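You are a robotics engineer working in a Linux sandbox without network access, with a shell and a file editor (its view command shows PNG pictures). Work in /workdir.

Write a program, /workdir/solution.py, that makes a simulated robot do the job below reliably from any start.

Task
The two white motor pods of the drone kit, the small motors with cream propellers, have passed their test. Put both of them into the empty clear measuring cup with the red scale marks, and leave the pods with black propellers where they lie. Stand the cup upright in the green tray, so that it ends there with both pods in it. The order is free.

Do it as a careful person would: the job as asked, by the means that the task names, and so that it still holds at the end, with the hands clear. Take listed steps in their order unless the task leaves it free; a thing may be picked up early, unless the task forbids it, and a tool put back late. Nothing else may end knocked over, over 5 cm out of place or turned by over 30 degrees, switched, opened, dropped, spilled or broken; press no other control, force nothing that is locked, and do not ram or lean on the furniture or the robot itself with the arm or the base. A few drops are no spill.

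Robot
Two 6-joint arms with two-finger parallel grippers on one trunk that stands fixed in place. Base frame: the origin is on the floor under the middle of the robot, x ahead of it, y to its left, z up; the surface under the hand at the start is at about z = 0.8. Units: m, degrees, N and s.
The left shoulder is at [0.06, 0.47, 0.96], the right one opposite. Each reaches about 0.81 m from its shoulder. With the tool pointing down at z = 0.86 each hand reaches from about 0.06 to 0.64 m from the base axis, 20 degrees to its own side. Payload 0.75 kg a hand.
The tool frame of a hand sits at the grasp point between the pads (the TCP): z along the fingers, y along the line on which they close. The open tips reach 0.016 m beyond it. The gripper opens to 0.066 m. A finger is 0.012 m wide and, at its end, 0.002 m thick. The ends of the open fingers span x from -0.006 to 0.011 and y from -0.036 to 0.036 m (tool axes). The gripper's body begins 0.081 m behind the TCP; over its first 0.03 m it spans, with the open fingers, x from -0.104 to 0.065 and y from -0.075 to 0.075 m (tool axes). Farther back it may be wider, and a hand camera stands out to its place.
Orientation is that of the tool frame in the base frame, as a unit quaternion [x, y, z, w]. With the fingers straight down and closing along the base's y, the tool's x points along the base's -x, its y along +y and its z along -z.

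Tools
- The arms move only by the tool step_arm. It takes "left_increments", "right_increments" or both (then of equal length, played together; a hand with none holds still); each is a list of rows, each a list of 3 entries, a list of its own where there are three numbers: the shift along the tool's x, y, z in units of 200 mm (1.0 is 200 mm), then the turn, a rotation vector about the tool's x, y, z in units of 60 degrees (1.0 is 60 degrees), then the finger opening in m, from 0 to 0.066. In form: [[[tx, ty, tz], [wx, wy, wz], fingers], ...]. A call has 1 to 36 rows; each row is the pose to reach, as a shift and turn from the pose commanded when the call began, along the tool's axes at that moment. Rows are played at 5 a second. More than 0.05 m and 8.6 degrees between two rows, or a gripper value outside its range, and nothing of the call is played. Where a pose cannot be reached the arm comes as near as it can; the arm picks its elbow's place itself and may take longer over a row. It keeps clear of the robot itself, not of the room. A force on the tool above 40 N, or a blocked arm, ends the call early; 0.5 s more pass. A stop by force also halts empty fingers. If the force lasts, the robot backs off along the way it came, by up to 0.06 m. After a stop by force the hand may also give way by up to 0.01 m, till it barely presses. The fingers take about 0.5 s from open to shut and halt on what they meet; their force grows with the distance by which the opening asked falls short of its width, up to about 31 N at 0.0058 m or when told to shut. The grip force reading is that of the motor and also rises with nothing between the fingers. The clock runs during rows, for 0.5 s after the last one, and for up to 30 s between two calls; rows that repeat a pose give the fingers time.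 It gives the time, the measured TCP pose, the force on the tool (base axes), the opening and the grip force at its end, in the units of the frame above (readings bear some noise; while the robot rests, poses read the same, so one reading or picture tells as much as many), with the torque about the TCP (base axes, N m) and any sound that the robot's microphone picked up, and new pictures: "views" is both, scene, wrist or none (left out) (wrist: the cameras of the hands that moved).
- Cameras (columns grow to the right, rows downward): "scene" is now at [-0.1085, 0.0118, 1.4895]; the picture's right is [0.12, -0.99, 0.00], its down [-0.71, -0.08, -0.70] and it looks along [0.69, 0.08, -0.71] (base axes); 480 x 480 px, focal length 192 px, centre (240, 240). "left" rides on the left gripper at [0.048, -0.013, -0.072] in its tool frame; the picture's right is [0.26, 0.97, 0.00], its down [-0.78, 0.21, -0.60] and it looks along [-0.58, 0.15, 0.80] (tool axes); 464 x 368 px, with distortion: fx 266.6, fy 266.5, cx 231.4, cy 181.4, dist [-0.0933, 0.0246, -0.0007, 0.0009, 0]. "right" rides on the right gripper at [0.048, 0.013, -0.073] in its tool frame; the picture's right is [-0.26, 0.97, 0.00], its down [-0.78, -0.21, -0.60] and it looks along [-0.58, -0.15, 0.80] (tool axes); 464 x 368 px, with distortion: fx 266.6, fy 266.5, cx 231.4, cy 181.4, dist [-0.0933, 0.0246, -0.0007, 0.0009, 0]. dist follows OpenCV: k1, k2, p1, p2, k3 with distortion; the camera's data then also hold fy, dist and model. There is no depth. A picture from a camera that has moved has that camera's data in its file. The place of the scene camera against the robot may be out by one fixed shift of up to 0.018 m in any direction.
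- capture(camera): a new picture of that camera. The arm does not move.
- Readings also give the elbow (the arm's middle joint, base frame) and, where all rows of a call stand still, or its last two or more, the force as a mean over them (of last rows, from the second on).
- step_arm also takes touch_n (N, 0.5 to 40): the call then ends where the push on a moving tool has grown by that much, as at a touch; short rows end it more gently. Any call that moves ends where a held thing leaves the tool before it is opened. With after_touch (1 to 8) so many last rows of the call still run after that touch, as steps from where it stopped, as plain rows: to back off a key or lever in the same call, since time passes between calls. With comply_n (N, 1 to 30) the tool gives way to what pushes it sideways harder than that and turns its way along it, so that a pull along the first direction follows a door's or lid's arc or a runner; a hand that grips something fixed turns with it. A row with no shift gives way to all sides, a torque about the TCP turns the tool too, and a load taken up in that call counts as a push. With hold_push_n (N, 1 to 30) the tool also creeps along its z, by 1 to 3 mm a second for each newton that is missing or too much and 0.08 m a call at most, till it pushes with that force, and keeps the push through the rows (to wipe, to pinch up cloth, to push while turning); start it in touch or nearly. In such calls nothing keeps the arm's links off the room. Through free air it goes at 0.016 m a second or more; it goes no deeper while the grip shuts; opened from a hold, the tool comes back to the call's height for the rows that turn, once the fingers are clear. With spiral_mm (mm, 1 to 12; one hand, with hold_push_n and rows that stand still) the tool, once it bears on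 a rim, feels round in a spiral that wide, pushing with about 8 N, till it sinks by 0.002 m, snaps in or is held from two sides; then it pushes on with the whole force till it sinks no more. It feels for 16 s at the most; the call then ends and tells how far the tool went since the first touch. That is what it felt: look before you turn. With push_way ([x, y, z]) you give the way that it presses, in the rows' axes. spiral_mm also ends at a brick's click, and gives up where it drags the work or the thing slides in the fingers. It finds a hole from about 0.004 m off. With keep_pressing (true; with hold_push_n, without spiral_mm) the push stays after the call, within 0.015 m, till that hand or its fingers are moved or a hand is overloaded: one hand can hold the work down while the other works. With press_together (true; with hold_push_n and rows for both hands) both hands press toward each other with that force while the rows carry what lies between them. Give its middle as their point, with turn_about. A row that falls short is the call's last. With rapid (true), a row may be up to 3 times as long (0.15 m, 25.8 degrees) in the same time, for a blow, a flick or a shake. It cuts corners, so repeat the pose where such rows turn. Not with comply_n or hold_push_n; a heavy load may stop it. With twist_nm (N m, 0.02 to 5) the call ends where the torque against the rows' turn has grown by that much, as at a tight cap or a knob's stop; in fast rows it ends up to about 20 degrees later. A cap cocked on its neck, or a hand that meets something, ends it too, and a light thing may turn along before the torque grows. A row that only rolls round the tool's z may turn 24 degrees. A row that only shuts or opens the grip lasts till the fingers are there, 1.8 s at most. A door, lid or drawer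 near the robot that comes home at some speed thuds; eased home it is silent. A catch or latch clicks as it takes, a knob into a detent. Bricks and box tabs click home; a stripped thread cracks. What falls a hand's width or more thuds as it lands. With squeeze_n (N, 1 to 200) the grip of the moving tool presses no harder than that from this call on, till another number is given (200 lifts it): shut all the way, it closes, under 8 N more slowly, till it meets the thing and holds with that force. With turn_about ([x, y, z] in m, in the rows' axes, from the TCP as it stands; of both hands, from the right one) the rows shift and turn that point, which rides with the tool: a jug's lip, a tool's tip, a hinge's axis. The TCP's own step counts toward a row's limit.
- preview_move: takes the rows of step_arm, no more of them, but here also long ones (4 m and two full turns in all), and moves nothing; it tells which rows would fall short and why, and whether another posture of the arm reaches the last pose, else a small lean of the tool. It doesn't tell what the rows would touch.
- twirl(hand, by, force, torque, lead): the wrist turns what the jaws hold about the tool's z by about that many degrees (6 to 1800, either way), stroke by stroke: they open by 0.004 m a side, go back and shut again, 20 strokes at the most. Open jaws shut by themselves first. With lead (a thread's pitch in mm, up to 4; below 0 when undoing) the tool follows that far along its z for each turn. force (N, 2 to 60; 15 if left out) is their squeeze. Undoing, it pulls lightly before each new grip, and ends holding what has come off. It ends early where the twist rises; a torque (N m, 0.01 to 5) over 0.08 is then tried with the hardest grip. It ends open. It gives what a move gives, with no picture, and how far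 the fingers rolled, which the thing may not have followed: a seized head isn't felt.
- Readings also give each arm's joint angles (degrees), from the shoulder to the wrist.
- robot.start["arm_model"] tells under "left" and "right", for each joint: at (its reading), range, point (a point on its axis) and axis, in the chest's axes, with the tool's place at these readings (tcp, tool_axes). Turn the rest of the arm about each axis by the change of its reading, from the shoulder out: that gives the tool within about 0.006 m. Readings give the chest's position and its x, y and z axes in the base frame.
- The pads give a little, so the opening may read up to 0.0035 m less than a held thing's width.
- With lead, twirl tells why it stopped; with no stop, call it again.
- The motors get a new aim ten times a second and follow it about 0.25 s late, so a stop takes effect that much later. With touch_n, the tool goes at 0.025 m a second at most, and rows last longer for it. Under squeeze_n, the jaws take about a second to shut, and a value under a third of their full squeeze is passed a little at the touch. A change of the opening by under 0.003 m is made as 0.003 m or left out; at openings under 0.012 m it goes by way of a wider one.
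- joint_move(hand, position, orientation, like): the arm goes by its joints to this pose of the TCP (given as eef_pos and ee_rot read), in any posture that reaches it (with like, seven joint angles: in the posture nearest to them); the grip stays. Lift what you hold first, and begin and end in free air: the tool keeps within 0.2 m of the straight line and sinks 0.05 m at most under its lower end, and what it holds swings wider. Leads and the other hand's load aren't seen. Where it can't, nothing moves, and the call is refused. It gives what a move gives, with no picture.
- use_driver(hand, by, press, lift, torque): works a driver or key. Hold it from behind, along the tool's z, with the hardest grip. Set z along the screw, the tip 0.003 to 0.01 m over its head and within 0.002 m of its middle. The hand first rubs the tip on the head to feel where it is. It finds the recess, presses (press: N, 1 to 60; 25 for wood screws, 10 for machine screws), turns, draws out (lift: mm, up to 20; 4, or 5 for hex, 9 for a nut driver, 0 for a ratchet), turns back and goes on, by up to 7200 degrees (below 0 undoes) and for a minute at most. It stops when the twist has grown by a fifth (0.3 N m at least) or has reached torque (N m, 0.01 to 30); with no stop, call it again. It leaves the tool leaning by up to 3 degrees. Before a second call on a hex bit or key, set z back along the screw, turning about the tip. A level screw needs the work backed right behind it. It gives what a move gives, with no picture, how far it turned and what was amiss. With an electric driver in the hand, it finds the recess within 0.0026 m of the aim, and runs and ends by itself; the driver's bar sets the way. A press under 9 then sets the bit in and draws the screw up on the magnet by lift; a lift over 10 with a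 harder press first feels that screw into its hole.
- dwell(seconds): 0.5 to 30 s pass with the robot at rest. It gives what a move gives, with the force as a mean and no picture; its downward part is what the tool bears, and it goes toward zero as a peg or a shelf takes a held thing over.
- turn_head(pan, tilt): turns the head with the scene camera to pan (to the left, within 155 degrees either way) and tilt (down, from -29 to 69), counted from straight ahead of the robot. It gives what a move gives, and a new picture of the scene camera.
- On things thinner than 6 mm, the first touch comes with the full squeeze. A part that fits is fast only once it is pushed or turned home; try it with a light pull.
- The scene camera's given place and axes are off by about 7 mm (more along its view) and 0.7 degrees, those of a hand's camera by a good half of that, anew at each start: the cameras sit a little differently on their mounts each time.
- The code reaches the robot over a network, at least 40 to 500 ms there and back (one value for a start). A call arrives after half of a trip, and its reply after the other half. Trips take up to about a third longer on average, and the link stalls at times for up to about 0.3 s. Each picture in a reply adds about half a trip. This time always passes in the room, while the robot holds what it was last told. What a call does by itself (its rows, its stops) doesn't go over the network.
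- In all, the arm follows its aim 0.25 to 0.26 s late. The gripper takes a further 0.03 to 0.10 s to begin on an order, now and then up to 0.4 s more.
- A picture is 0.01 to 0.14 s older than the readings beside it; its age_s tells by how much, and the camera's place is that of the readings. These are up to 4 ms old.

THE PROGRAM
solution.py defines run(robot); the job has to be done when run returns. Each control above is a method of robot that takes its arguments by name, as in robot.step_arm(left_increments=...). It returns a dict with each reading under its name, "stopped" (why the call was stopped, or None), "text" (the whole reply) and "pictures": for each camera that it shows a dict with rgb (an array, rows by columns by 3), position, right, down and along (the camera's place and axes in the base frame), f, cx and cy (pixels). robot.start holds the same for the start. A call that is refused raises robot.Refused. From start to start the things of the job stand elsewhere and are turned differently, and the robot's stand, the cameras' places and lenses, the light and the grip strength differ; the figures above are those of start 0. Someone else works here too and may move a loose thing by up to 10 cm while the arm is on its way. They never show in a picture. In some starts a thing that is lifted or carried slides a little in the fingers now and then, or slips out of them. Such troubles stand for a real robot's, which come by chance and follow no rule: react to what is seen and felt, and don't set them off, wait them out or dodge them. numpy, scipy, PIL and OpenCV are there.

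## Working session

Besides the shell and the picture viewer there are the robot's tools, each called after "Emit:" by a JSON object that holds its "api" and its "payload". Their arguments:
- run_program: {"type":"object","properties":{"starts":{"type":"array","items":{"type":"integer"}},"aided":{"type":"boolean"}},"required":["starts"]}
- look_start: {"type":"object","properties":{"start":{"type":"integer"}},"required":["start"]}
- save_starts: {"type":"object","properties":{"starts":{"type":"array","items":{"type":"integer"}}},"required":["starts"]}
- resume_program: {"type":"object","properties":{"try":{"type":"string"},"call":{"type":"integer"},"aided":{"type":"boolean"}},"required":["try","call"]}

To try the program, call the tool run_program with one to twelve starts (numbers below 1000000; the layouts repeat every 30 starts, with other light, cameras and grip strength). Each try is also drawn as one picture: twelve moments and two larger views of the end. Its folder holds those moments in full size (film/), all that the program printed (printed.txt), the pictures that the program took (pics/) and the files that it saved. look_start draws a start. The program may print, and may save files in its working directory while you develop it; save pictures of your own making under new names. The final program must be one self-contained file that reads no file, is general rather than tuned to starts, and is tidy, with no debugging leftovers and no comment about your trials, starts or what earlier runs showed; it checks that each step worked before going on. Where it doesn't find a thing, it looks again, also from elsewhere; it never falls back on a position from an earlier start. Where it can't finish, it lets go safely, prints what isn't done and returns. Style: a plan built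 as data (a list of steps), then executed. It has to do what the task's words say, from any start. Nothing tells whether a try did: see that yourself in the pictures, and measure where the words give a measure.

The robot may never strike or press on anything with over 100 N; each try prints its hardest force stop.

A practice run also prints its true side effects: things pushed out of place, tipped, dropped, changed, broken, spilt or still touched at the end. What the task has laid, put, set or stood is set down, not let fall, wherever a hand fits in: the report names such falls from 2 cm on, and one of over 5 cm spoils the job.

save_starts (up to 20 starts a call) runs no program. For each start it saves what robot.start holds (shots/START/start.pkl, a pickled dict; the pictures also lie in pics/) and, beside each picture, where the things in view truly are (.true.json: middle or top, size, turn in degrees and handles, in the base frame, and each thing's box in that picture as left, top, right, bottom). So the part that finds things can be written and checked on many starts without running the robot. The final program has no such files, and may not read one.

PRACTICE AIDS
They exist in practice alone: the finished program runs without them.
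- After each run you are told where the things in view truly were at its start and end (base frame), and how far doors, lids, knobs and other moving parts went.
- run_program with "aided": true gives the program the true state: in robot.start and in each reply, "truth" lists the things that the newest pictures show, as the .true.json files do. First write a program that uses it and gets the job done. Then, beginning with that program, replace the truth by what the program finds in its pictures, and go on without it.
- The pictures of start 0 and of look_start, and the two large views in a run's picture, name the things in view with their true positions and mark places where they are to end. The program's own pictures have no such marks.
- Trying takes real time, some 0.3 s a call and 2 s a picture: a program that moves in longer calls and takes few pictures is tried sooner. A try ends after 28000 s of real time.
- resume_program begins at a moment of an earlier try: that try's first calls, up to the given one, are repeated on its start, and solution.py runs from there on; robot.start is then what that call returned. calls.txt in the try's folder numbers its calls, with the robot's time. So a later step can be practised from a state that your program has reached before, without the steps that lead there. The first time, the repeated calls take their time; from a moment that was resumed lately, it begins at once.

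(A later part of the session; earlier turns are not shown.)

Emit:
{"api": "run_program", "payload": {"starts": [33,43,31,32,35,36], "aided": true}}

```text
start 33: the program ran to its end; ended at 605 s after 243 calls; force stops 0; side effects: none; picture: runs/019_start33/film.png
truly, at the start (base frame, m): white clockwise motor pod middle [0.654, 0.169, 0.82], turned 2.0 degrees; measuring cup middle [0.241, 0.231, 0.84], turned 80.0 degrees; white clockwise motor pod middle [0.578, 0.102, 0.816], turned -63.0 degrees; green pass tray top [0.403, -0.12, 0.803], turned 46.0 degrees; pass tray middle [0.403, -0.12, 0.811], turned 46.0 degrees; arm card middle [0.532, -0.025, 0.801], turned -88.0 degrees; zip bag middle [0.508, 0.118, 0.803], its own corners [[0.462, 0.15, 0.804], [0.458, 0.092, 0.805], [0.552, 0.086, 0.802], [0.556, 0.144, 0.805]], 100% lying open; charging lead middle [0.507, 0.12, 0.801]; USB plug middle [0.518, 0.124, 0.803], turned -124.0 degrees; arm card middle [0.497, 0.234, 0.804], turned 177.0 degrees; propeller middle [0.586, 0.123, 0.821], turned to 0.0 degrees (shut 0.0, open 360.0); guide cover middle [0.56, 0.24, 0.803], turned to -0.0 degrees (shut 0.0, open 178.0); build guide middle [0.56, 0.24, 0.802], turned -86.0 degrees; drone canopy middle [0.618, 0.061, 0.809], turned -90.0 degrees; hub power key middle [0.523, 0.423, 0.806], slid to -0.0 (shut 0.0, open 0.002); parts list middle [0.565, 0.239, 0.8], its own corners [[0.487, 0.287, 0.8], [0.494, 0.18, 0.8], [0.644, 0.19, 0.8], [0.636, 0.298, 0.8]], 100% lying open
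truly, at the end (base frame, m): white clockwise motor pod middle [0.407, -0.12, 0.875], turned -54.0 degrees; measuring cup middle [0.405, -0.119, 0.844], turned 110.0 degrees; white clockwise motor pod middle [0.405, -0.123, 0.866], turned -24.0 degrees; green pass tray top [0.403, -0.12, 0.803], turned 46.0 degrees; guide cover middle [0.56, 0.24, 0.803], turned to -0.0 degrees (shut 0.0, open 178.0); charger start key middle [0.603, -0.436, 0.833], slid to -0.0 (shut 0.0, open 0.002); arm card middle [0.591, 0.231, 0.806], turned 180.0 degrees; arm card middle [0.597, 0.242, 0.804], turned -180.0 degrees; arm card middle [0.497, 0.234, 0.804], turned 177.0 degrees; charger mode slider middle [0.602, -0.366, 0.838], slid to 0.0 (shut 0.0, open 0.032); black anticlockwise motor pod middle [0.589, 0.166, 0.821], turned 87.0 degrees; cell charger middle [0.64, -0.4, 0.817], turned -90.0 degrees; mixing pot middle [0.7, 0.3, 0.82], turned -90.0 degrees; flight cell middle [0.518, -0.458, 0.804], turned 19.0 degrees; flight cell middle [0.51, -0.402, 0.804], turned 6.0 degrees; flight hub middle [0.55, 0.45, 0.809], turned -90.0 degrees
truly, parts that move: propeller turns from 0 (shut) to 360 (open) degrees: 0 at the start, -1.1 to 3.9 on the way, 0 at the end; guide cover turns from 0 (shut) to 178 (open) degrees: -0 at the start, -0 to -0 on the way, -0 at the end; hub power key slides from 0 (shut) to 2 (open) mm: -0 at the start, -0 to -0 on the way, -0 at the end; charger start key slides from 0 (shut) to 2 (open) mm: -0 at the start, -0 to -0 on the way, -0 at the end; throttle dial turns from 0 (shut) to 120 (open) degrees: 0 at the start, 0 to 0 on the way, 0 at the end; bench scale tare button slides from 0 (shut) to 2 (open) mm: -0 at the start, -0 to -0 on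 the way, -0 at the end; bottom third parts cabinet drawer slides from 0 (shut) to 125 (open) mm: 0 at the start, 0 to 0 on the way, 0 at the end; bottom right parts cabinet drawer slides from 0 (shut) to 125 (open) mm: 0 at the start, 0 to 0 on the way, 0 at the end
Trying to put it into the cup: the pod has slid in the fingers.
Trying to put it into the cup: the pod has slid in the fingers.
Trying to put it into the cup as well: the pod has slid in the fingers.
Trying to put it into the cup as well: the pod has slid in the fingers.
Both white pods are in the cup, and the cup stands in the tray.

start 43: the program ran to its end; ended at 428 s after 201 calls; force stops 0; side effects: none; picture: runs/019_start43/film.png
truly, at the start (base frame, m): white clockwise motor pod middle [0.654, 0.119, 0.82], turned 2.0 degrees; measuring cup middle [0.232, 0.078, 0.84], turned 0.0 degrees; white clockwise motor pod middle [0.578, 0.052, 0.816], turned -63.0 degrees; green pass tray top [0.425, -0.144, 0.803], turned 121.0 degrees; pass tray middle [0.425, -0.144, 0.811], turned 121.0 degrees; torn arm card middle [0.515, 0.678, 0.801], turned -96.0 degrees; arm card middle [0.532, -0.074, 0.801], turned -88.0 degrees; zip bag middle [0.508, 0.068, 0.803], its own corners [[0.462, 0.1, 0.804], [0.458, 0.042, 0.805], [0.552, 0.036, 0.802], [0.556, 0.094, 0.805]], 100% lying open; charging lead middle [0.507, 0.07, 0.801]; throttle dial middle [0.6, -0.27, 0.852], turned to 0.0 degrees (shut 0.0, open 120.0); remote throttle middle [0.642, 0.602, 0.836], slid to 0.0 (shut 0.0, open 0.036); reject tray middle [0.64, 0.85, 0.811], turned -90.0 degrees; drone canopy middle [0.618, 0.011, 0.809], turned -90.0 degrees; arm card middle [0.497, 0.184, 0.804], turned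 177.0 degrees; thrust stand middle [0.63, -0.23, 0.846], turned -90.0 degrees
truly, at the end (base frame, m): white clockwise motor pod middle [0.425, -0.143, 0.874], turned 114.0 degrees; measuring cup middle [0.425, -0.142, 0.844], turned -23.0 degrees; white clockwise motor pod middle [0.429, -0.136, 0.865], turned 155.0 degrees; green pass tray top [0.425, -0.144, 0.803], turned 121.0 degrees; guide cover middle [0.56, 0.191, 0.803], turned to -0.0 degrees (shut 0.0, open 178.0); build guide middle [0.56, 0.191, 0.802], turned -86.0 degrees; flight hub middle [0.55, 0.4, 0.809], turned -90.0 degrees; arm card middle [0.597, 0.192, 0.804], turned -180.0 degrees; arm card middle [0.591, 0.181, 0.806], turned 180.0 degrees; arm card middle [0.497, 0.184, 0.804], turned 177.0 degrees; charger mode slider middle [0.602, -0.416, 0.838], slid to 0.0 (shut 0.0, open 0.032); flight cell middle [0.51, -0.452, 0.804], turned 6.0 degrees; mixing pot middle [0.7, 0.25, 0.82], turned -90.0 degrees; charger start key middle [0.603, -0.486, 0.833], slid to -0.0 (shut 0.0, open 0.002); flight cell middle [0.518, -0.396, 0.804], turned -7.0 degrees; flight cell middle [0.518, -0.508, 0.804], turned 19.0 degrees
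truly, parts that move: throttle dial turns from 0 (shut) to 120 (open) degrees: 0 at the start, 0 to 0 on the way, 0 at the end; remote throttle slides from 0 (shut) to 36 (open) mm: 0 at the start, 0 to 0 on the way, 0 at the end; thrust stand switch turns from 0 (shut) to 24 (open) degrees: 0 at the start, 0 to 0 on the way, 0 at the end; guide cover turns from 0 (shut) to 178 (open) degrees: -0 at the start, -0 to -0 on the way, -0 at the end; propeller turns from 0 (shut) to 360 (open) degrees: 1.3 at the start, 1.3 to 1.3 on the way, 1.3 at the end; propeller turns from 0 (shut) to 360 (open) degrees: 0 at the start, 0 to 0 on the way, 0 at the end; charger mode slider slides from 0 (shut) to 32 (open) mm: 0 at the start, 0 to 0 on the way, 0 at the end; hub power key slides from 0 (shut) to 2 (open) mm: -0 at the start, -0 to -0 on the way, -0 at the end
Trying to put it into the cup as well: the pod has slid in the fingers.
Trying to put it into the cup as well: the pod has slid in the fingers.
Trying to put it into the cup as well: the pod has slid in the fingers.
Both white pods are in the cup, and the cup stands in the tray.

start 31: the program ran to its end; ended at 444 s after 192 calls; force stops 0; side effects: none; picture: runs/019_start31/film.png
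truly, at the start (base frame, m): white clockwise motor pod middle [0.704, 0.119, 0.82], turned 2.0 degrees; measuring cup middle [0.384, 0.245, 0.84], turned -77.0 degrees; white clockwise motor pod middle [0.628, 0.052, 0.816], turned -63.0 degrees; green pass tray top [0.313, -0.108, 0.803], turned 149.0 degrees; pass tray middle [0.313, -0.108, 0.811], turned 149.0 degrees; micro plug middle [0.528, 0.056, 0.802], turned -93.0 degrees; zip bag middle [0.558, 0.068, 0.803], its own corners [[0.512, 0.1, 0.804], [0.508, 0.042, 0.805], [0.602, 0.036, 0.802], [0.606, 0.094, 0.805]], 100% lying open; arm card middle [0.582, -0.074, 0.801], turned -88.0 degrees; charging lead middle [0.557, 0.07, 0.801]; USB plug middle [0.568, 0.074, 0.803], turned -124.0 degrees; arm card middle [0.547, 0.184, 0.804], turned 177.0 degrees; propeller middle [0.636, 0.073, 0.821], turned to 0.0 degrees (shut 0.0, open 360.0)
truly, at the end (base frame, m): white clockwise motor pod middle [0.313, -0.108, 0.876], turned -47.0 degrees; measuring cup middle [0.312, -0.108, 0.844], turned -80.0 degrees; white clockwise motor pod middle [0.311, -0.117, 0.866], turned -22.0 degrees; green pass tray top [0.313, -0.108, 0.803], turned 149.0 degrees; arm card middle [0.547, 0.184, 0.804], turned 177.0 degrees; flight hub middle [0.6, 0.4, 0.809], turned -90.0 degrees; charger mode slider middle [0.652, -0.416, 0.838], slid to 0.0 (shut 0.0, open 0.032); guide cover middle [0.61, 0.191, 0.803], turned to -0.0 degrees (shut 0.0, open 178.0); build guide middle [0.61, 0.191, 0.802], turned -86.0 degrees; flight cell middle [0.56, -0.452, 0.804], turned 6.0 degrees; flight cell middle [0.568, -0.396, 0.804], turned -7.0 degrees; charger start key middle [0.653, -0.486, 0.833], slid to -0.0 (shut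 0.0, open 0.002); arm card middle [0.641, 0.181, 0.806], turned 180.0 degrees; flight cell middle [0.568, -0.508, 0.804], turned 19.0 degrees; flight cell middle [0.56, -0.564, 0.804], turned 32.0 degrees; cell charger middle [0.69, -0.45, 0.817], turned -90.0 degrees
truly, parts that move: propeller turns from 0 (shut) to 360 (open) degrees: 0 at the start, -0.5 to 31.3 on the way, 1.3 at the end; charger start key slides from 0 (shut) to 2 (open) mm: -0 at the start, -0 to -0 on the way, -0 at the end; throttle dial turns from 0 (shut) to 120 (open) degrees: 0 at the start, 0 to 0 on the way, 0 at the end; thrust stand switch turns from 0 (shut) to 24 (open) degrees: 0 at the start, 0 to 0 on the way, 0 at the end; bench scale tare button slides from 0 (shut) to 2 (open) mm: -0 at the start, -0 to -0 on the way, -0 at the end; guide cover turns from 0 (shut) to 178 (open) degrees: -0 at the start, -0 to -0 on the way, -0 at the end; hub power key slides from 0 (shut) to 2 (open) mm: -0 at the start, -0 to -0 on the way, -0 at the end; charger mode slider slides from 0 (shut) to 32 (open) mm: 0 at the start, 0 to 0 on the way, 0 at the end
Both white pods are in the cup, and the cup stands in the tray.

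start 32: the program ran to its end; ended at 471 s after 214 calls; force stops 0; side effects: none; picture: runs/019_start32/film.png
truly, at the start (base frame, m): white clockwise motor pod middle [0.654, 0.069, 0.82], turned 2.0 degrees; measuring cup middle [0.402, 0.049, 0.84], turned 82.0 degrees; white clockwise motor pod middle [0.578, 0.002, 0.816], turned -63.0 degrees; green pass tray top [0.261, -0.111, 0.803], turned 73.0 degrees; pass tray middle [0.261, -0.111, 0.811], turned 73.0 degrees; arm card middle [0.497, 0.134, 0.804], turned 177.0 degrees; arm card middle [0.532, -0.125, 0.801], turned -88.0 degrees; zip bag middle [0.508, 0.018, 0.803], its own corners [[0.462, 0.05, 0.804], [0.458, -0.008, 0.805], [0.552, -0.014, 0.802], [0.556, 0.044, 0.805]], 100% lying open; guide cover middle [0.56, 0.14, 0.803], turned to -0.0 degrees (shut 0.0, open 178.0); build guide middle [0.56, 0.14, 0.802], turned -86.0 degrees; parts list middle [0.565, 0.139, 0.8], its own corners [[0.487, 0.187, 0.8], [0.494, 0.08, 0.8], [0.644, 0.09, 0.8], [0.636, 0.198, 0.8]], 100% lying open; hub power key middle [0.523, 0.323, 0.806], slid to -0.0 (shut 0.0, open 0.002); arm card middle [0.591, 0.131, 0.806], turned 180.0 degrees; black anticlockwise motor pod middle [0.589, 0.066, 0.821], turned 87.0 degrees; arm card middle [0.597, 0.142, 0.804], turned -180.0 degrees; propeller middle [0.601, 0.084, 0.806], turned to 1.3 degrees (shut 0.0, open 360.0)
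truly, at the end (base frame, m): white clockwise motor pod middle [0.26, -0.113, 0.874], turned 172.0 degrees; measuring cup middle [0.261, -0.111, 0.844], turned 72.0 degrees; white clockwise motor pod middle [0.259, -0.105, 0.865], turned -163.0 degrees; green pass tray top [0.261, -0.111, 0.803], turned 73.0 degrees; flight hub middle [0.55, 0.35, 0.809], turned -90.0 degrees; charger mode slider middle [0.602, -0.466, 0.838], slid to 0.0 (shut 0.0, open 0.032); flight cell middle [0.518, -0.446, 0.804], turned -7.0 degrees; guide cover middle [0.56, 0.14, 0.803], turned to -0.0 degrees (shut 0.0, open 178.0); arm card middle [0.597, 0.142, 0.804], turned -180.0 degrees; flight cell middle [0.51, -0.502, 0.804], turned 6.0 degrees; mixing pot middle [0.7, 0.2, 0.82], turned -90.0 degrees; throttle dial middle [0.6, -0.32, 0.852], turned to 0.0 degrees (shut 0.0, open 120.0); arm card middle [0.591, 0.131, 0.806], turned 180.0 degrees; arm card middle [0.497, 0.134, 0.804], turned 177.0 degrees; charger start key middle [0.603, -0.536, 0.833], slid to -0.0 (shut 0.0, open 0.002); flight cell middle [0.518, -0.558, 0.804], turned 19.0 degrees
truly, parts that move: guide cover turns from 0 (shut) to 178 (open) degrees: -0 at the start, -0 to -0 on the way, -0 at the end; hub power key slides from 0 (shut) to 2 (open) mm: -0 at the start, -0 to -0 on the way, -0 at the end; propeller turns from 0 (shut) to 360 (open) degrees: 1.3 at the start, -13.8 to 7.6 on the way, -13.8 at the end; throttle dial turns from 0 (shut) to 120 (open) degrees: 0 at the start, 0 to 0 on the way, 0 at the end; charger start key slides from 0 (shut) to 2 (open) mm: -0 at the start, -0 to -0 on the way, -0 at the end; thrust stand switch turns from 0 (shut) to 24 (open) degrees: 0 at the start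, 0 to 0 on the way, 0 at the end; pair key slides from 0 (shut) to 2 (open) mm: -0 at the start, -0 to -0 on the way, -0 at the end; test key slides from 0 (shut) to 2 (open) mm: -0 at the start, -0 to -0 on the way, -0 at the end
Both white pods are in the cup, and the cup stands in the tray.

start 35: the program ran to its end; ended at 384 s after 180 calls; force stops 0; side effects: none; picture: runs/019_start35/film.png
truly, at the start (base frame, m): white clockwise motor pod middle [0.654, 0.119, 0.82], turned 2.0 degrees; measuring cup middle [0.321, 0.16, 0.84], turned -40.0 degrees; white clockwise motor pod middle [0.578, 0.052, 0.816], turned -63.0 degrees; green pass tray top [0.28, -0.006, 0.803], turned -98.0 degrees; pass tray middle [0.28, -0.006, 0.811], turned -98.0 degrees; arm card middle [0.532, -0.075, 0.801], turned -88.0 degrees; arm card middle [0.497, 0.184, 0.804], turned 177.0 degrees; zip bag middle [0.508, 0.068, 0.803], its own corners [[0.462, 0.1, 0.804], [0.458, 0.042, 0.805], [0.552, 0.036, 0.802], [0.556, 0.094, 0.805]], 100% lying open; charging lead middle [0.507, 0.07, 0.801]; hub power key middle [0.523, 0.373, 0.806], slid to -0.0 (shut 0.0, open 0.002); guide cover middle [0.56, 0.19, 0.803], turned to -0.0 degrees (shut 0.0, open 178.0); build guide middle [0.56, 0.19, 0.802], turned -86.0 degrees; parts list middle [0.565, 0.189, 0.8], its own corners [[0.487, 0.237, 0.8], [0.494, 0.13, 0.8], [0.644, 0.14, 0.8], [0.636, 0.248, 0.8]], 100% lying open; flight hub middle [0.55, 0.4, 0.809], turned -90.0 degrees; propeller middle [0.586, 0.073, 0.821], turned to 0.0 degrees (shut 0.0, open 360.0); arm card middle [0.591, 0.181, 0.806], turned 180.0 degrees
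truly, at the end (base frame, m): white clockwise motor pod middle [0.282, -0.008, 0.874], turned -92.0 degrees; measuring cup middle [0.281, -0.008, 0.844], turned -40.0 degrees; white clockwise motor pod middle [0.275, -0.013, 0.866], turned -54.0 degrees; green pass tray top [0.28, -0.006, 0.803], turned -98.0 degrees; charger mode slider middle [0.602, -0.416, 0.838], slid to 0.0 (shut 0.0, open 0.032); flight hub middle [0.55, 0.4, 0.809], turned -90.0 degrees; guide cover middle [0.56, 0.19, 0.803], turned to -0.0 degrees (shut 0.0, open 178.0); arm card middle [0.597, 0.192, 0.804], turned -180.0 degrees; arm card middle [0.591, 0.181, 0.806], turned 180.0 degrees; arm card middle [0.497, 0.184, 0.804], turned 177.0 degrees; charger start key middle [0.603, -0.486, 0.833], slid to -0.0 (shut 0.0, open 0.002); flight cell middle [0.51, -0.452, 0.804], turned 6.0 degrees; flight cell middle [0.518, -0.396, 0.804], turned -7.0 degrees; mixing pot middle [0.7, 0.25, 0.82], turned -90.0 degrees; flight cell middle [0.518, -0.508, 0.804], turned 19.0 degrees; black anticlockwise motor pod middle [0.589, 0.116, 0.821], turned 87.0 degrees
truly, parts that move: hub power key slides from 0 (shut) to 2 (open) mm: -0 at the start, -0 to -0 on the way, -0 at the end; guide cover turns from 0 (shut) to 178 (open) degrees: -0 at the start, -0 to -0 on the way, -0 at the end; propeller turns from 0 (shut) to 360 (open) degrees: 0 at the start, 0 to 33.8 on the way, 33.8 at the end; throttle dial turns from 0 (shut) to 120 (open) degrees: 0 at the start, 0 to 0 on the way, 0 at the end; thrust stand switch turns from 0 (shut) to 24 (open) degrees: 0 at the start, 0 to 0 on the way, 0 at the end; charger mode slider slides from 0 (shut) to 32 (open) mm: 0 at the start, 0 to 0 on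 the way, 0 at the end; propeller turns from 0 (shut) to 360 (open) degrees: 0 at the start, 0 to 0.1 on the way, 0.1 at the end; propeller turns from 0 (shut) to 360 (open) degrees: 1.3 at the start, 1.3 to 1.3 on the way, 1.3 at the end
Both white pods are in the cup, and the cup stands in the tray.

start 36: the program ran to its end; ended at 491 s after 216 calls; force stops 0; side effects: none; picture: runs/019_start36/film.png
truly, at the start (base frame, m): white clockwise motor pod middle [0.704, 0.169, 0.82], turned 2.0 degrees; measuring cup middle [0.288, 0.18, 0.84], turned -28.0 degrees; white clockwise motor pod middle [0.628, 0.102, 0.816], turned -63.0 degrees; green pass tray top [0.359, 0.022, 0.803], turned -41.0 degrees; pass tray middle [0.359, 0.022, 0.811], turned -41.0 degrees; micro plug middle [0.528, 0.106, 0.802], turned -93.0 degrees; arm card middle [0.582, -0.025, 0.801], turned -88.0 degrees; zip bag middle [0.558, 0.118, 0.803], its own corners [[0.512, 0.15, 0.804], [0.508, 0.092, 0.805], [0.602, 0.086, 0.802], [0.606, 0.144, 0.805]], 100% lying open; charging lead middle [0.557, 0.12, 0.801]; USB plug middle [0.568, 0.124, 0.803], turned -124.0 degrees; arm card middle [0.547, 0.234, 0.804], turned 177.0 degrees; propeller middle [0.636, 0.123, 0.821], turned to 0.0 degrees (shut 0.0, open 360.0); hub power key middle [0.573, 0.423, 0.806], slid to -0.0 (shut 0.0, open 0.002)
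truly, at the end (base frame, m): white clockwise motor pod middle [0.36, 0.016, 0.873], turned -142.0 degrees; measuring cup middle [0.36, 0.019, 0.844], turned -27.0 degrees; white clockwise motor pod middle [0.365, 0.024, 0.864], turned -46.0 degrees; green pass tray top [0.359, 0.022, 0.803], turned -41.0 degrees; arm card middle [0.547, 0.234, 0.804], turned 177.0 degrees; guide cover middle [0.61, 0.24, 0.803], turned to -0.0 degrees (shut 0.0, open 178.0); charger start key middle [0.653, -0.436, 0.833], slid to -0.0 (shut 0.0, open 0.002); charger mode slider middle [0.652, -0.366, 0.838], slid to 0.0 (shut 0.0, open 0.032); arm card middle [0.641, 0.231, 0.806], turned 180.0 degrees; arm card middle [0.647, 0.242, 0.804], turned -180.0 degrees; flight cell middle [0.56, -0.402, 0.804], turned 6.0 degrees; flight cell middle [0.568, -0.458, 0.804], turned 19.0 degrees; black anticlockwise motor pod middle [0.639, 0.166, 0.821], turned 87.0 degrees; flight cell middle [0.56, -0.514, 0.804], turned 32.0 degrees; flight hub middle [0.6, 0.45, 0.809], turned -90.0 degrees; cell charger middle [0.69, -0.4, 0.817], turned -90.0 degrees
truly, parts that move: propeller turns from 0 (shut) to 360 (open) degrees: 0 at the start, 0 to 7.3 on the way, 0 at the end; hub power key slides from 0 (shut) to 2 (open) mm: -0 at the start, -0 to -0 on the way, -0 at the end; throttle dial turns from 0 (shut) to 120 (open) degrees: 0 at the start, 0 to 0 on the way, 0 at the end; bench scale tare button slides from 0 (shut) to 2 (open) mm: -0 at the start, -0 to -0 on the way, -0 at the end; thrust stand switch turns from 0 (shut) to 24 (open) degrees: 0 at the start, 0 to 0 on the way, 0 at the end; bottom third parts cabinet drawer slides from 0 (shut) to 125 (open) mm: 0 at the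 start, 0 to 0 on the way, 0 at the end; guide cover turns from 0 (shut) to 178 (open) degrees: -0 at the start, -0 to -0 on the way, -0 at the end; charger mode slider slides from 0 (shut) to 32 (open) mm: 0 at the start, 0 to 0 on the way, 0 at the end
Trying to find the cup and see what is in it: the cup has been moved.
Trying to put it into the cup as well: the cup may have been moved.
Both white pods are in the cup, and the cup stands in the tray.
```

```bash
cd /workdir/dev; cat > lg.sh <<'EOF'
#!/bin/sh
# compact log
sed -e 's/held <W hub.*> \([0-9.e-]*\) \([0-9.e-]*\)$/held \1 w \2/' -e 's/<\([Wb]\) hub \[\([^]]*\)\] z \[[^]]*\]/<\1 \2/g' -e 's/ com \[[^]]*\]//g' -e 's/ q \[.*//' "../runs/$1/out.txt" | grep -v "STEP" | cut -c1-${2:-140} | awk '/hub err/{printf " %s",$0;next}{printf "\n%s",$0}' | sed 's/   */ /g'
EOF
chmod +x lg.sh; ./lg.sh 019_start36; ./lg.sh 019_start33 | grep "held\|release\|TRUE\|PRINT\|confirm\|tray"
```

```text
 ## moved 25 measuring cup [0.288, 0.18, 0.84] [0.318, 0.17, 0.84] 0
 ## moved 26 measuring cup [0.318, 0.17, 0.84] [0.382, 0.15, 0.84] 0
34 t70 cup [0.3788 0.1506 0.8 ] 0.5115 lately [0.3786 0.1499 0.8 ] 0.4166
PRINT Trying to find the cup and see what is in it: the cup has been moved.
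46 t97 cup [0.3789 0.1505 0.8 ] 0.767 lately [0.3793 0.1512 0.8 ] 0.6441
59 t129 pods at [0.668 0.158 0.82 ] 
 <W 0.6898 0.188 0.8042 b 56 s 0.43>
 <W 0.6344 0.1247 0.8211 b -34 s 0.41>
 <b 0.6956 0.106 0.8036 b 56 s 0.40>
 <b 0.6497 0.1858 0.8054 b 52 s 0.37>
68 t148 ready <W 0.6328 0.1251 0.8201 b -34 s 0.44> shift 0.001367 0.3587 hub err(tool) [-1.8 -0.2 -0.3] axis err [ 1.8 -0. 2.9]
71 t155 shut 0.0028
 TRUE cup [0.382, 0.15, 0.84] 0 [[322.0, 19.0, 20.0], [247.0, -48.0, 17.0]]
74 t160 held 0.2694 w 0.0028 hub err(tool) [-0.5 -1. -0.3] axis err [ 0. -0. 0.7]
77 t169 held 0.4933 w 0.0028 hub err(tool) [ 0.4 -1.4 0.6] axis err [-0.3 -0. 0.8]
77 t169 confirm 0.994 2
81 t178 held 0.2944 w 0.0028 hub err(tool) [ 1.2 -0.9 0.3] axis err [-0.2 -0. 1.2]
81 t178 confirm 0.9812 1
86 t187 held 0.2496 w 0.0028 hub err(tool) [ 0.3 -0.8 0.8] axis err [-0.2 -0. 1.1]
86 t187 confirm 0.9702 1
89 t192 release <W 0.3734 0.1664 0.8857 b -34 s 0.00 mid [ 0. 2. 67.] up [-0.04 -0.21 0.98]>
 TRUE cup [0.382, 0.15, 0.84] 0 [[322.0, 19.0, 20.0], [0.0, 4.0, 67.0]] hub err(tool) [ 0.7 -0.5 1.1] axis err [-0.3 -0. 0.5]
105 t232 cup [0.3788 0.1507 0.8 ] 0.7633 lately [0.3785 0.1501 0.8 ] 0.6428
105 t232 contents 
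 <W 0.3743 0.1629 0.8811 b -30 s 0.52 mid [ 5. 4. 61.] up [-0.12 0.12 0.99]>
 TRUE cup [0.382, 0.15, 0.84] 0 [[322.0, 19.0, 20.0], [4.0, 5.0, 61.0]]
113 t250 ready <W 0.6908 0.1877 0.8036 b 56 s 0.26> shift 0.001001 0.3406 hub err(tool) [ 0. -2.1 -1.6] axis err [1.1 0. 0.1]
120 t263 shut 0.0028
 TRUE cup [0.382, 0.15, 0.84] 0 [[322.0, 19.0, 21.0], [4.0, 5.0, 61.0]]
123 t269 held 0.5411 w 0.0028 hub err(tool) [-0.4 -1.2 -0.3] axis err [-0.3 -0. 1.1]
126 t276 held 0.4688 w 0.0028 hub err(tool) [ 1.3 -1.9 -0.6] axis err [-0.1 -0. 1. ]
126 t276 confirm 0.6208 2
PRINT Trying to put it into the cup as well: the cup may have been moved.
136 t297 cup [0.3788 0.1511 0.8 ] 0.7226 lately [0.38 0.1506 0.8 ] 0.5476
136 t297 contents 
 <W 0.3743 0.1629 0.881 b -30 s 0.54 mid [ 5. 4. 61.] up [-0.12 0.13 0.98]>
 TRUE cup [0.382, 0.15, 0.84] 0 [[-64.0, -11.0, 152.0], [4.0, 5.0, 61.0]]
139 t306 held 0.4738 w 0.0028 hub err(tool) [ 0.5 -2.2 -0.6] axis err [-0.5 -0. 0.4]
139 t306 confirm 0.6364 2
143 t317 held 0.3989 w 0.0028 hub err(tool) [ 0.3 -0.2 0.1] axis err [-0.3 -0. 0.6]
143 t317 confirm 1 1
147 t324 held 0.3462 w 0.0028 hub err(tool) [ 1. -0.7 -0.9] axis err [-0.4 -0. 1.2]
147 t324 confirm 0.912 1
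149 t328 release <W 0.3975 0.147 0.8911 b 56 s 0.00 mid [-1. -4. 78.] up [ 0.29 -0.17 0.94]>
 TRUE cup [0.382, 0.15, 0.84] 0 [[-3.0, -3.0, 79.0], [5.0, 5.0, 61.0]] hub err(tool) [ 0.6 -0.1 -0.8] axis err [-0.2 -0. 0.9]
164 t365 cup [0.3791 0.1508 0.8 ] 0.7513 lately [0.3789 0.1501 0.8 ] 0.6312
164 t365 contents 
 <W 0.3994 0.145 0.8857 b 66 s 0.53 mid [ 3. -3. 70.] up [ 0.13 -0.19 0.97]>
 <W 0.3743 0.1627 0.8805 b -54 s 0.24 mid [ 6. 4. 61.] up [-0.11 0.14 0.98]>
 TRUE cup [0.382, 0.15, 0.84] 0 [[-1.0, -3.0, 69.0], [5.0, 5.0, 60.0]]
171 t384 tray [0.3571 0.0223 0.8 ] 138 0.8477
173 t389 confirm 0.9661 2
179 t401 confirm 0.7004 1
182 t410 shut on cup 0.0526 12.1
 TRUE cup [0.382, 0.15, 0.84] 0 [[0.0, -3.0, 70.0], [5.0, 4.0, 60.0]]
 ## moved 183 measuring cup [0.382, 0.15, 0.84] [0.383, 0.15, 0.876] 0
 ## moved 184 measuring cup [0.383, 0.15, 0.876] [0.359, 0.024, 0.88] 0
189 t423 tray below 0.6832
 ## moved 190 measuring cup [0.36, 0.022, 0.88] [0.359, 0.021, 0.851] 1
 ## moved 191 measuring cup [0.359, 0.021, 0.851] [0.36, 0.02, 0.844] 1
207 t465 cup [0.3576 0.0205 0.803 ] 0.4626 lately [0.3562 0.0197 0.803 ] 0.4133
207 t465 cup by pods [0.3588 0.0191 0.803 ] 0.4588 
 <W 0.3781 0.0138 0.8894 b 68 s 0.51 mid [ 3. -6. 70.] up [ 0.14 -0.18 0.97]>
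 <W 0.3532 0.0318 0.8845 b -54 s 0.26 mid [ 6. 2. 62.] up [-0.12 0.14 0.98]>
207 t465 contents 
 <W 0.3781 0.0137 0.8894 b 68 s 0.51 mid [ 2. -3. 70.] up [ 0.14 -0.18 0.97]>
 <W 0.353 0.0316 0.8845 b -56 s 0.26 mid [ 5. 5. 61.] up [-0.12 0.13 0.98]>
 TRUE cup [0.36, 0.019, 0.844] 0 [[0.0, -3.0, 69.0], [5.0, 5.0, 60.0]]
214 t482 tray [0.3571 0.0224 0.8 ] 138 0.7647
PRINT Both white pods are in the cup, and the cup stands in the tray.
end 216 490.4 cpu 26.811162428 [-0.0001 -0.0303 0.0484 -0.192 0.9281 -0.3295 0.0001 0.0036 -0.0033 -0.0018 -0.0017 -0.0005 -0.0018 0.0 TRUE cup [0.241, 0.231, 0.84] 0 [[413.0, -62.0, 20.0], [338.0, -129.0, 17.0]]
89 t218 held 0.2347 w 0.0025 hub err(tool) [ 1.6 0.8 -2.1] axis err [-1.4 0. 0.5]
92 t226 held 0.3968 w 0.0023 hub err(tool) [ 0.4 -2.3 1.4] axis err [-0.8 -0. 0.3]
PRINT Trying to put it into the cup: the pod has slid in the fingers.
94 t229 held 0.4451 w 0.0023 hub err(tool) [ 0.6 -1.6 1.1] axis err [-0.7 -0. 0.5]
94 t229 confirm 0.9895 2
98 t238 held 0.3325 w 0.0018 hub err(tool) [ 0.2 -0.5 3.8] axis err [-0.7 -0.1 -0. ]
PRINT Trying to put it into the cup: the pod has slid in the fingers.
101 t246 held 0.3718 w 0.0018 hub err(tool) [ 0.6 -1.8 3.5] axis err [-0.7 -0.1 -0.1]
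101 t246 confirm 0.991 2
104 t253 held 0.3594 w 0.0018 hub err(tool) [-0.1 -0.9 2.5] axis err [-0.5 -0. 0.1]
104 t253 confirm 0.9967 1
109 t262 held 0.271 w 0.0018 hub err(tool) [-0.1 -1.3 2.1] axis err [-0.2 -0.1 -0.3]
109 t262 confirm 0.952 1
112 t268 release <W 0.2382 0.2349 0.8854 b -32 s 0.00 mid [-4. -7. 66.] up [-0.06 -0.18 0.98]>
 TRUE cup [0.241, 0.231, 0.84] 0 [[413.0, -62.0, 20.0], [-1.0, -4.0, 66.0]] hub err(tool) [0.1 0.6 3.2] axis err [-1.9 -0.1 0.6]
 TRUE cup [0.241, 0.231, 0.84] 0 [[413.0, -62.0, 20.0], [1.0, -3.0, 62.0]]
 TRUE cup [0.241, 0.231, 0.84] 0 [[413.0, -62.0, 21.0], [1.0, -3.0, 62.0]]
145 t345 held 0.4435 w 0.0025 hub err(tool) [-1.8 1.5 -0.7] axis err [-1.6 0. 0.5]
148 t353 held 0.438 w 0.0023 hub err(tool) [-0.1 -1.6 1.1] axis err [-1.3 -0. 0.5]
PRINT Trying to put it into the cup as well: the pod has slid in the fingers.
150 t356 held 0.4437 w 0.0023 hub err(tool) [-0.3 -1.3 1.6] axis err [-1.3 -0. 0.5]
150 t356 confirm 0.9464 2
154 t364 held 0.3471 w 0.0025 hub err(tool) [-0.4 -0.6 3.3] axis err [-0.2 -0. -0.5]
PRINT Trying to put it into the cup as well: the pod has slid in the fingers.
158 t374 held 0.442 w 0.0025 hub err(tool) [-0.6 -2.1 3.8] axis err [-0.4 -0. -0.6]
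158 t374 confirm 0.9634 2
162 t384 held 0.3096 w 0.0025 hub err(tool) [-0.2 -1.2 3.8] axis err [ 0.9 0. -0.8]
162 t384 confirm 1 1
170 t398 held 0.3193 w 0.0025 hub err(tool) [-0.4 -0.5 3. ] axis err [ 0.7 0. -0.7]
170 t398 confirm 1 1
171 t400 release <W 0.2614 0.2424 0.8981 b 56 s 0.00 mid [ 5. 0. 80.] up [-0.03 -0.29 0.96]>
 TRUE cup [0.241, 0.231, 0.84] 0 [[7.0, -3.0, 79.0], [2.0, -3.0, 62.0]] hub err(tool) [ 0.2 -1.3 3.1] axis err [ 0.6 0. -0.9]
 TRUE cup [0.241, 0.231, 0.84] 0 [[3.0, -3.0, 73.0], [0.0, -3.0, 62.0]]
194 t464 tray [ 0.4081 -0.1242 0.8 ] 45 0.8713
199 t485 confirm 0.9307 2
206 t500 confirm 0.8313 1
 TRUE cup [0.24, 0.231, 0.84] 0 [[3.0, -2.0, 73.0], [0.0, -3.0, 62.0]]
216 t527 tray below 1
 TRUE cup [0.405, -0.119, 0.844] 0 [[2.0, -1.0, 71.0], [0.0, -4.0, 62.0]]
241 t594 tray [ 0.4079 -0.1239 0.8 ] 45 0.7657
PRINT Both white pods are in the cup, and the cup stands in the tray.
```

```bash
cd /workdir; ls; wc -l src/*.py dev/*.py | tail -60; ls runs | tail -20
```

```text
dev
pics
runs
shots
solution.py
src
start0
    38 dev/ih4.py
    33 dev/ih5.py
    18 dev/ih6.py
    25 dev/ih7.py
    24 dev/kin.py
    13 dev/lay.py
    32 dev/lib0.py
    46 dev/lib1.py
    18 dev/m1.py
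     8 dev/mod.py
     7 dev/p1.py
    24 dev/p2.py
    18 dev/podfit.py
    50 dev/podfit2.py
    29 dev/podgeo.py
     4 dev/r1.py
    27 dev/r10.py
     6 dev/r11.py
    16 dev/r12.py
    10 dev/r2.py
    14 dev/r3.py
    13 dev/r4.py
    33 dev/r5.py
    12 dev/r6.py
    20 dev/r7.py
    18 dev/r8.py
    33 dev/r9.py
    34 dev/rp.py
     9 dev/sh.py
    53 dev/sim.py
    22 dev/sim2.py
    18 dev/sim3.py
    19 dev/sim4.py
    82 dev/simb.py
    27 dev/simc.py
    12 dev/simd.py
    41 dev/sime.py
    11 dev/t1.py
     5 dev/t2.py
     7 dev/t3.py
    10 dev/t4.py
    13 dev/t5.py
    18 dev/t6.py
    19 dev/tr.py
    23 dev/tri.py
    21 dev/u1.py
    71 dev/u2.py
    13 dev/u3.py
     8 dev/v1.py
    10 dev/v2.py
    20 dev/v3.py
    29 dev/v4.py
    20 dev/v5.py
    15 dev/v6.py
    14 dev/v7.py
    10 dev/w1.py
    12 dev/w2.py
    60 dev/x7.py
    32 dev/xlib.py
  3665 total
013_start41
013_start46
015_start7
016_start0
016_start34
016_start41
016_start46
017_start7
018_start33
018_start41
018_start42
018_start43
018_start44
018_start45
019_start31
019_start32
019_start33
019_start35
019_start36
019_start43
```

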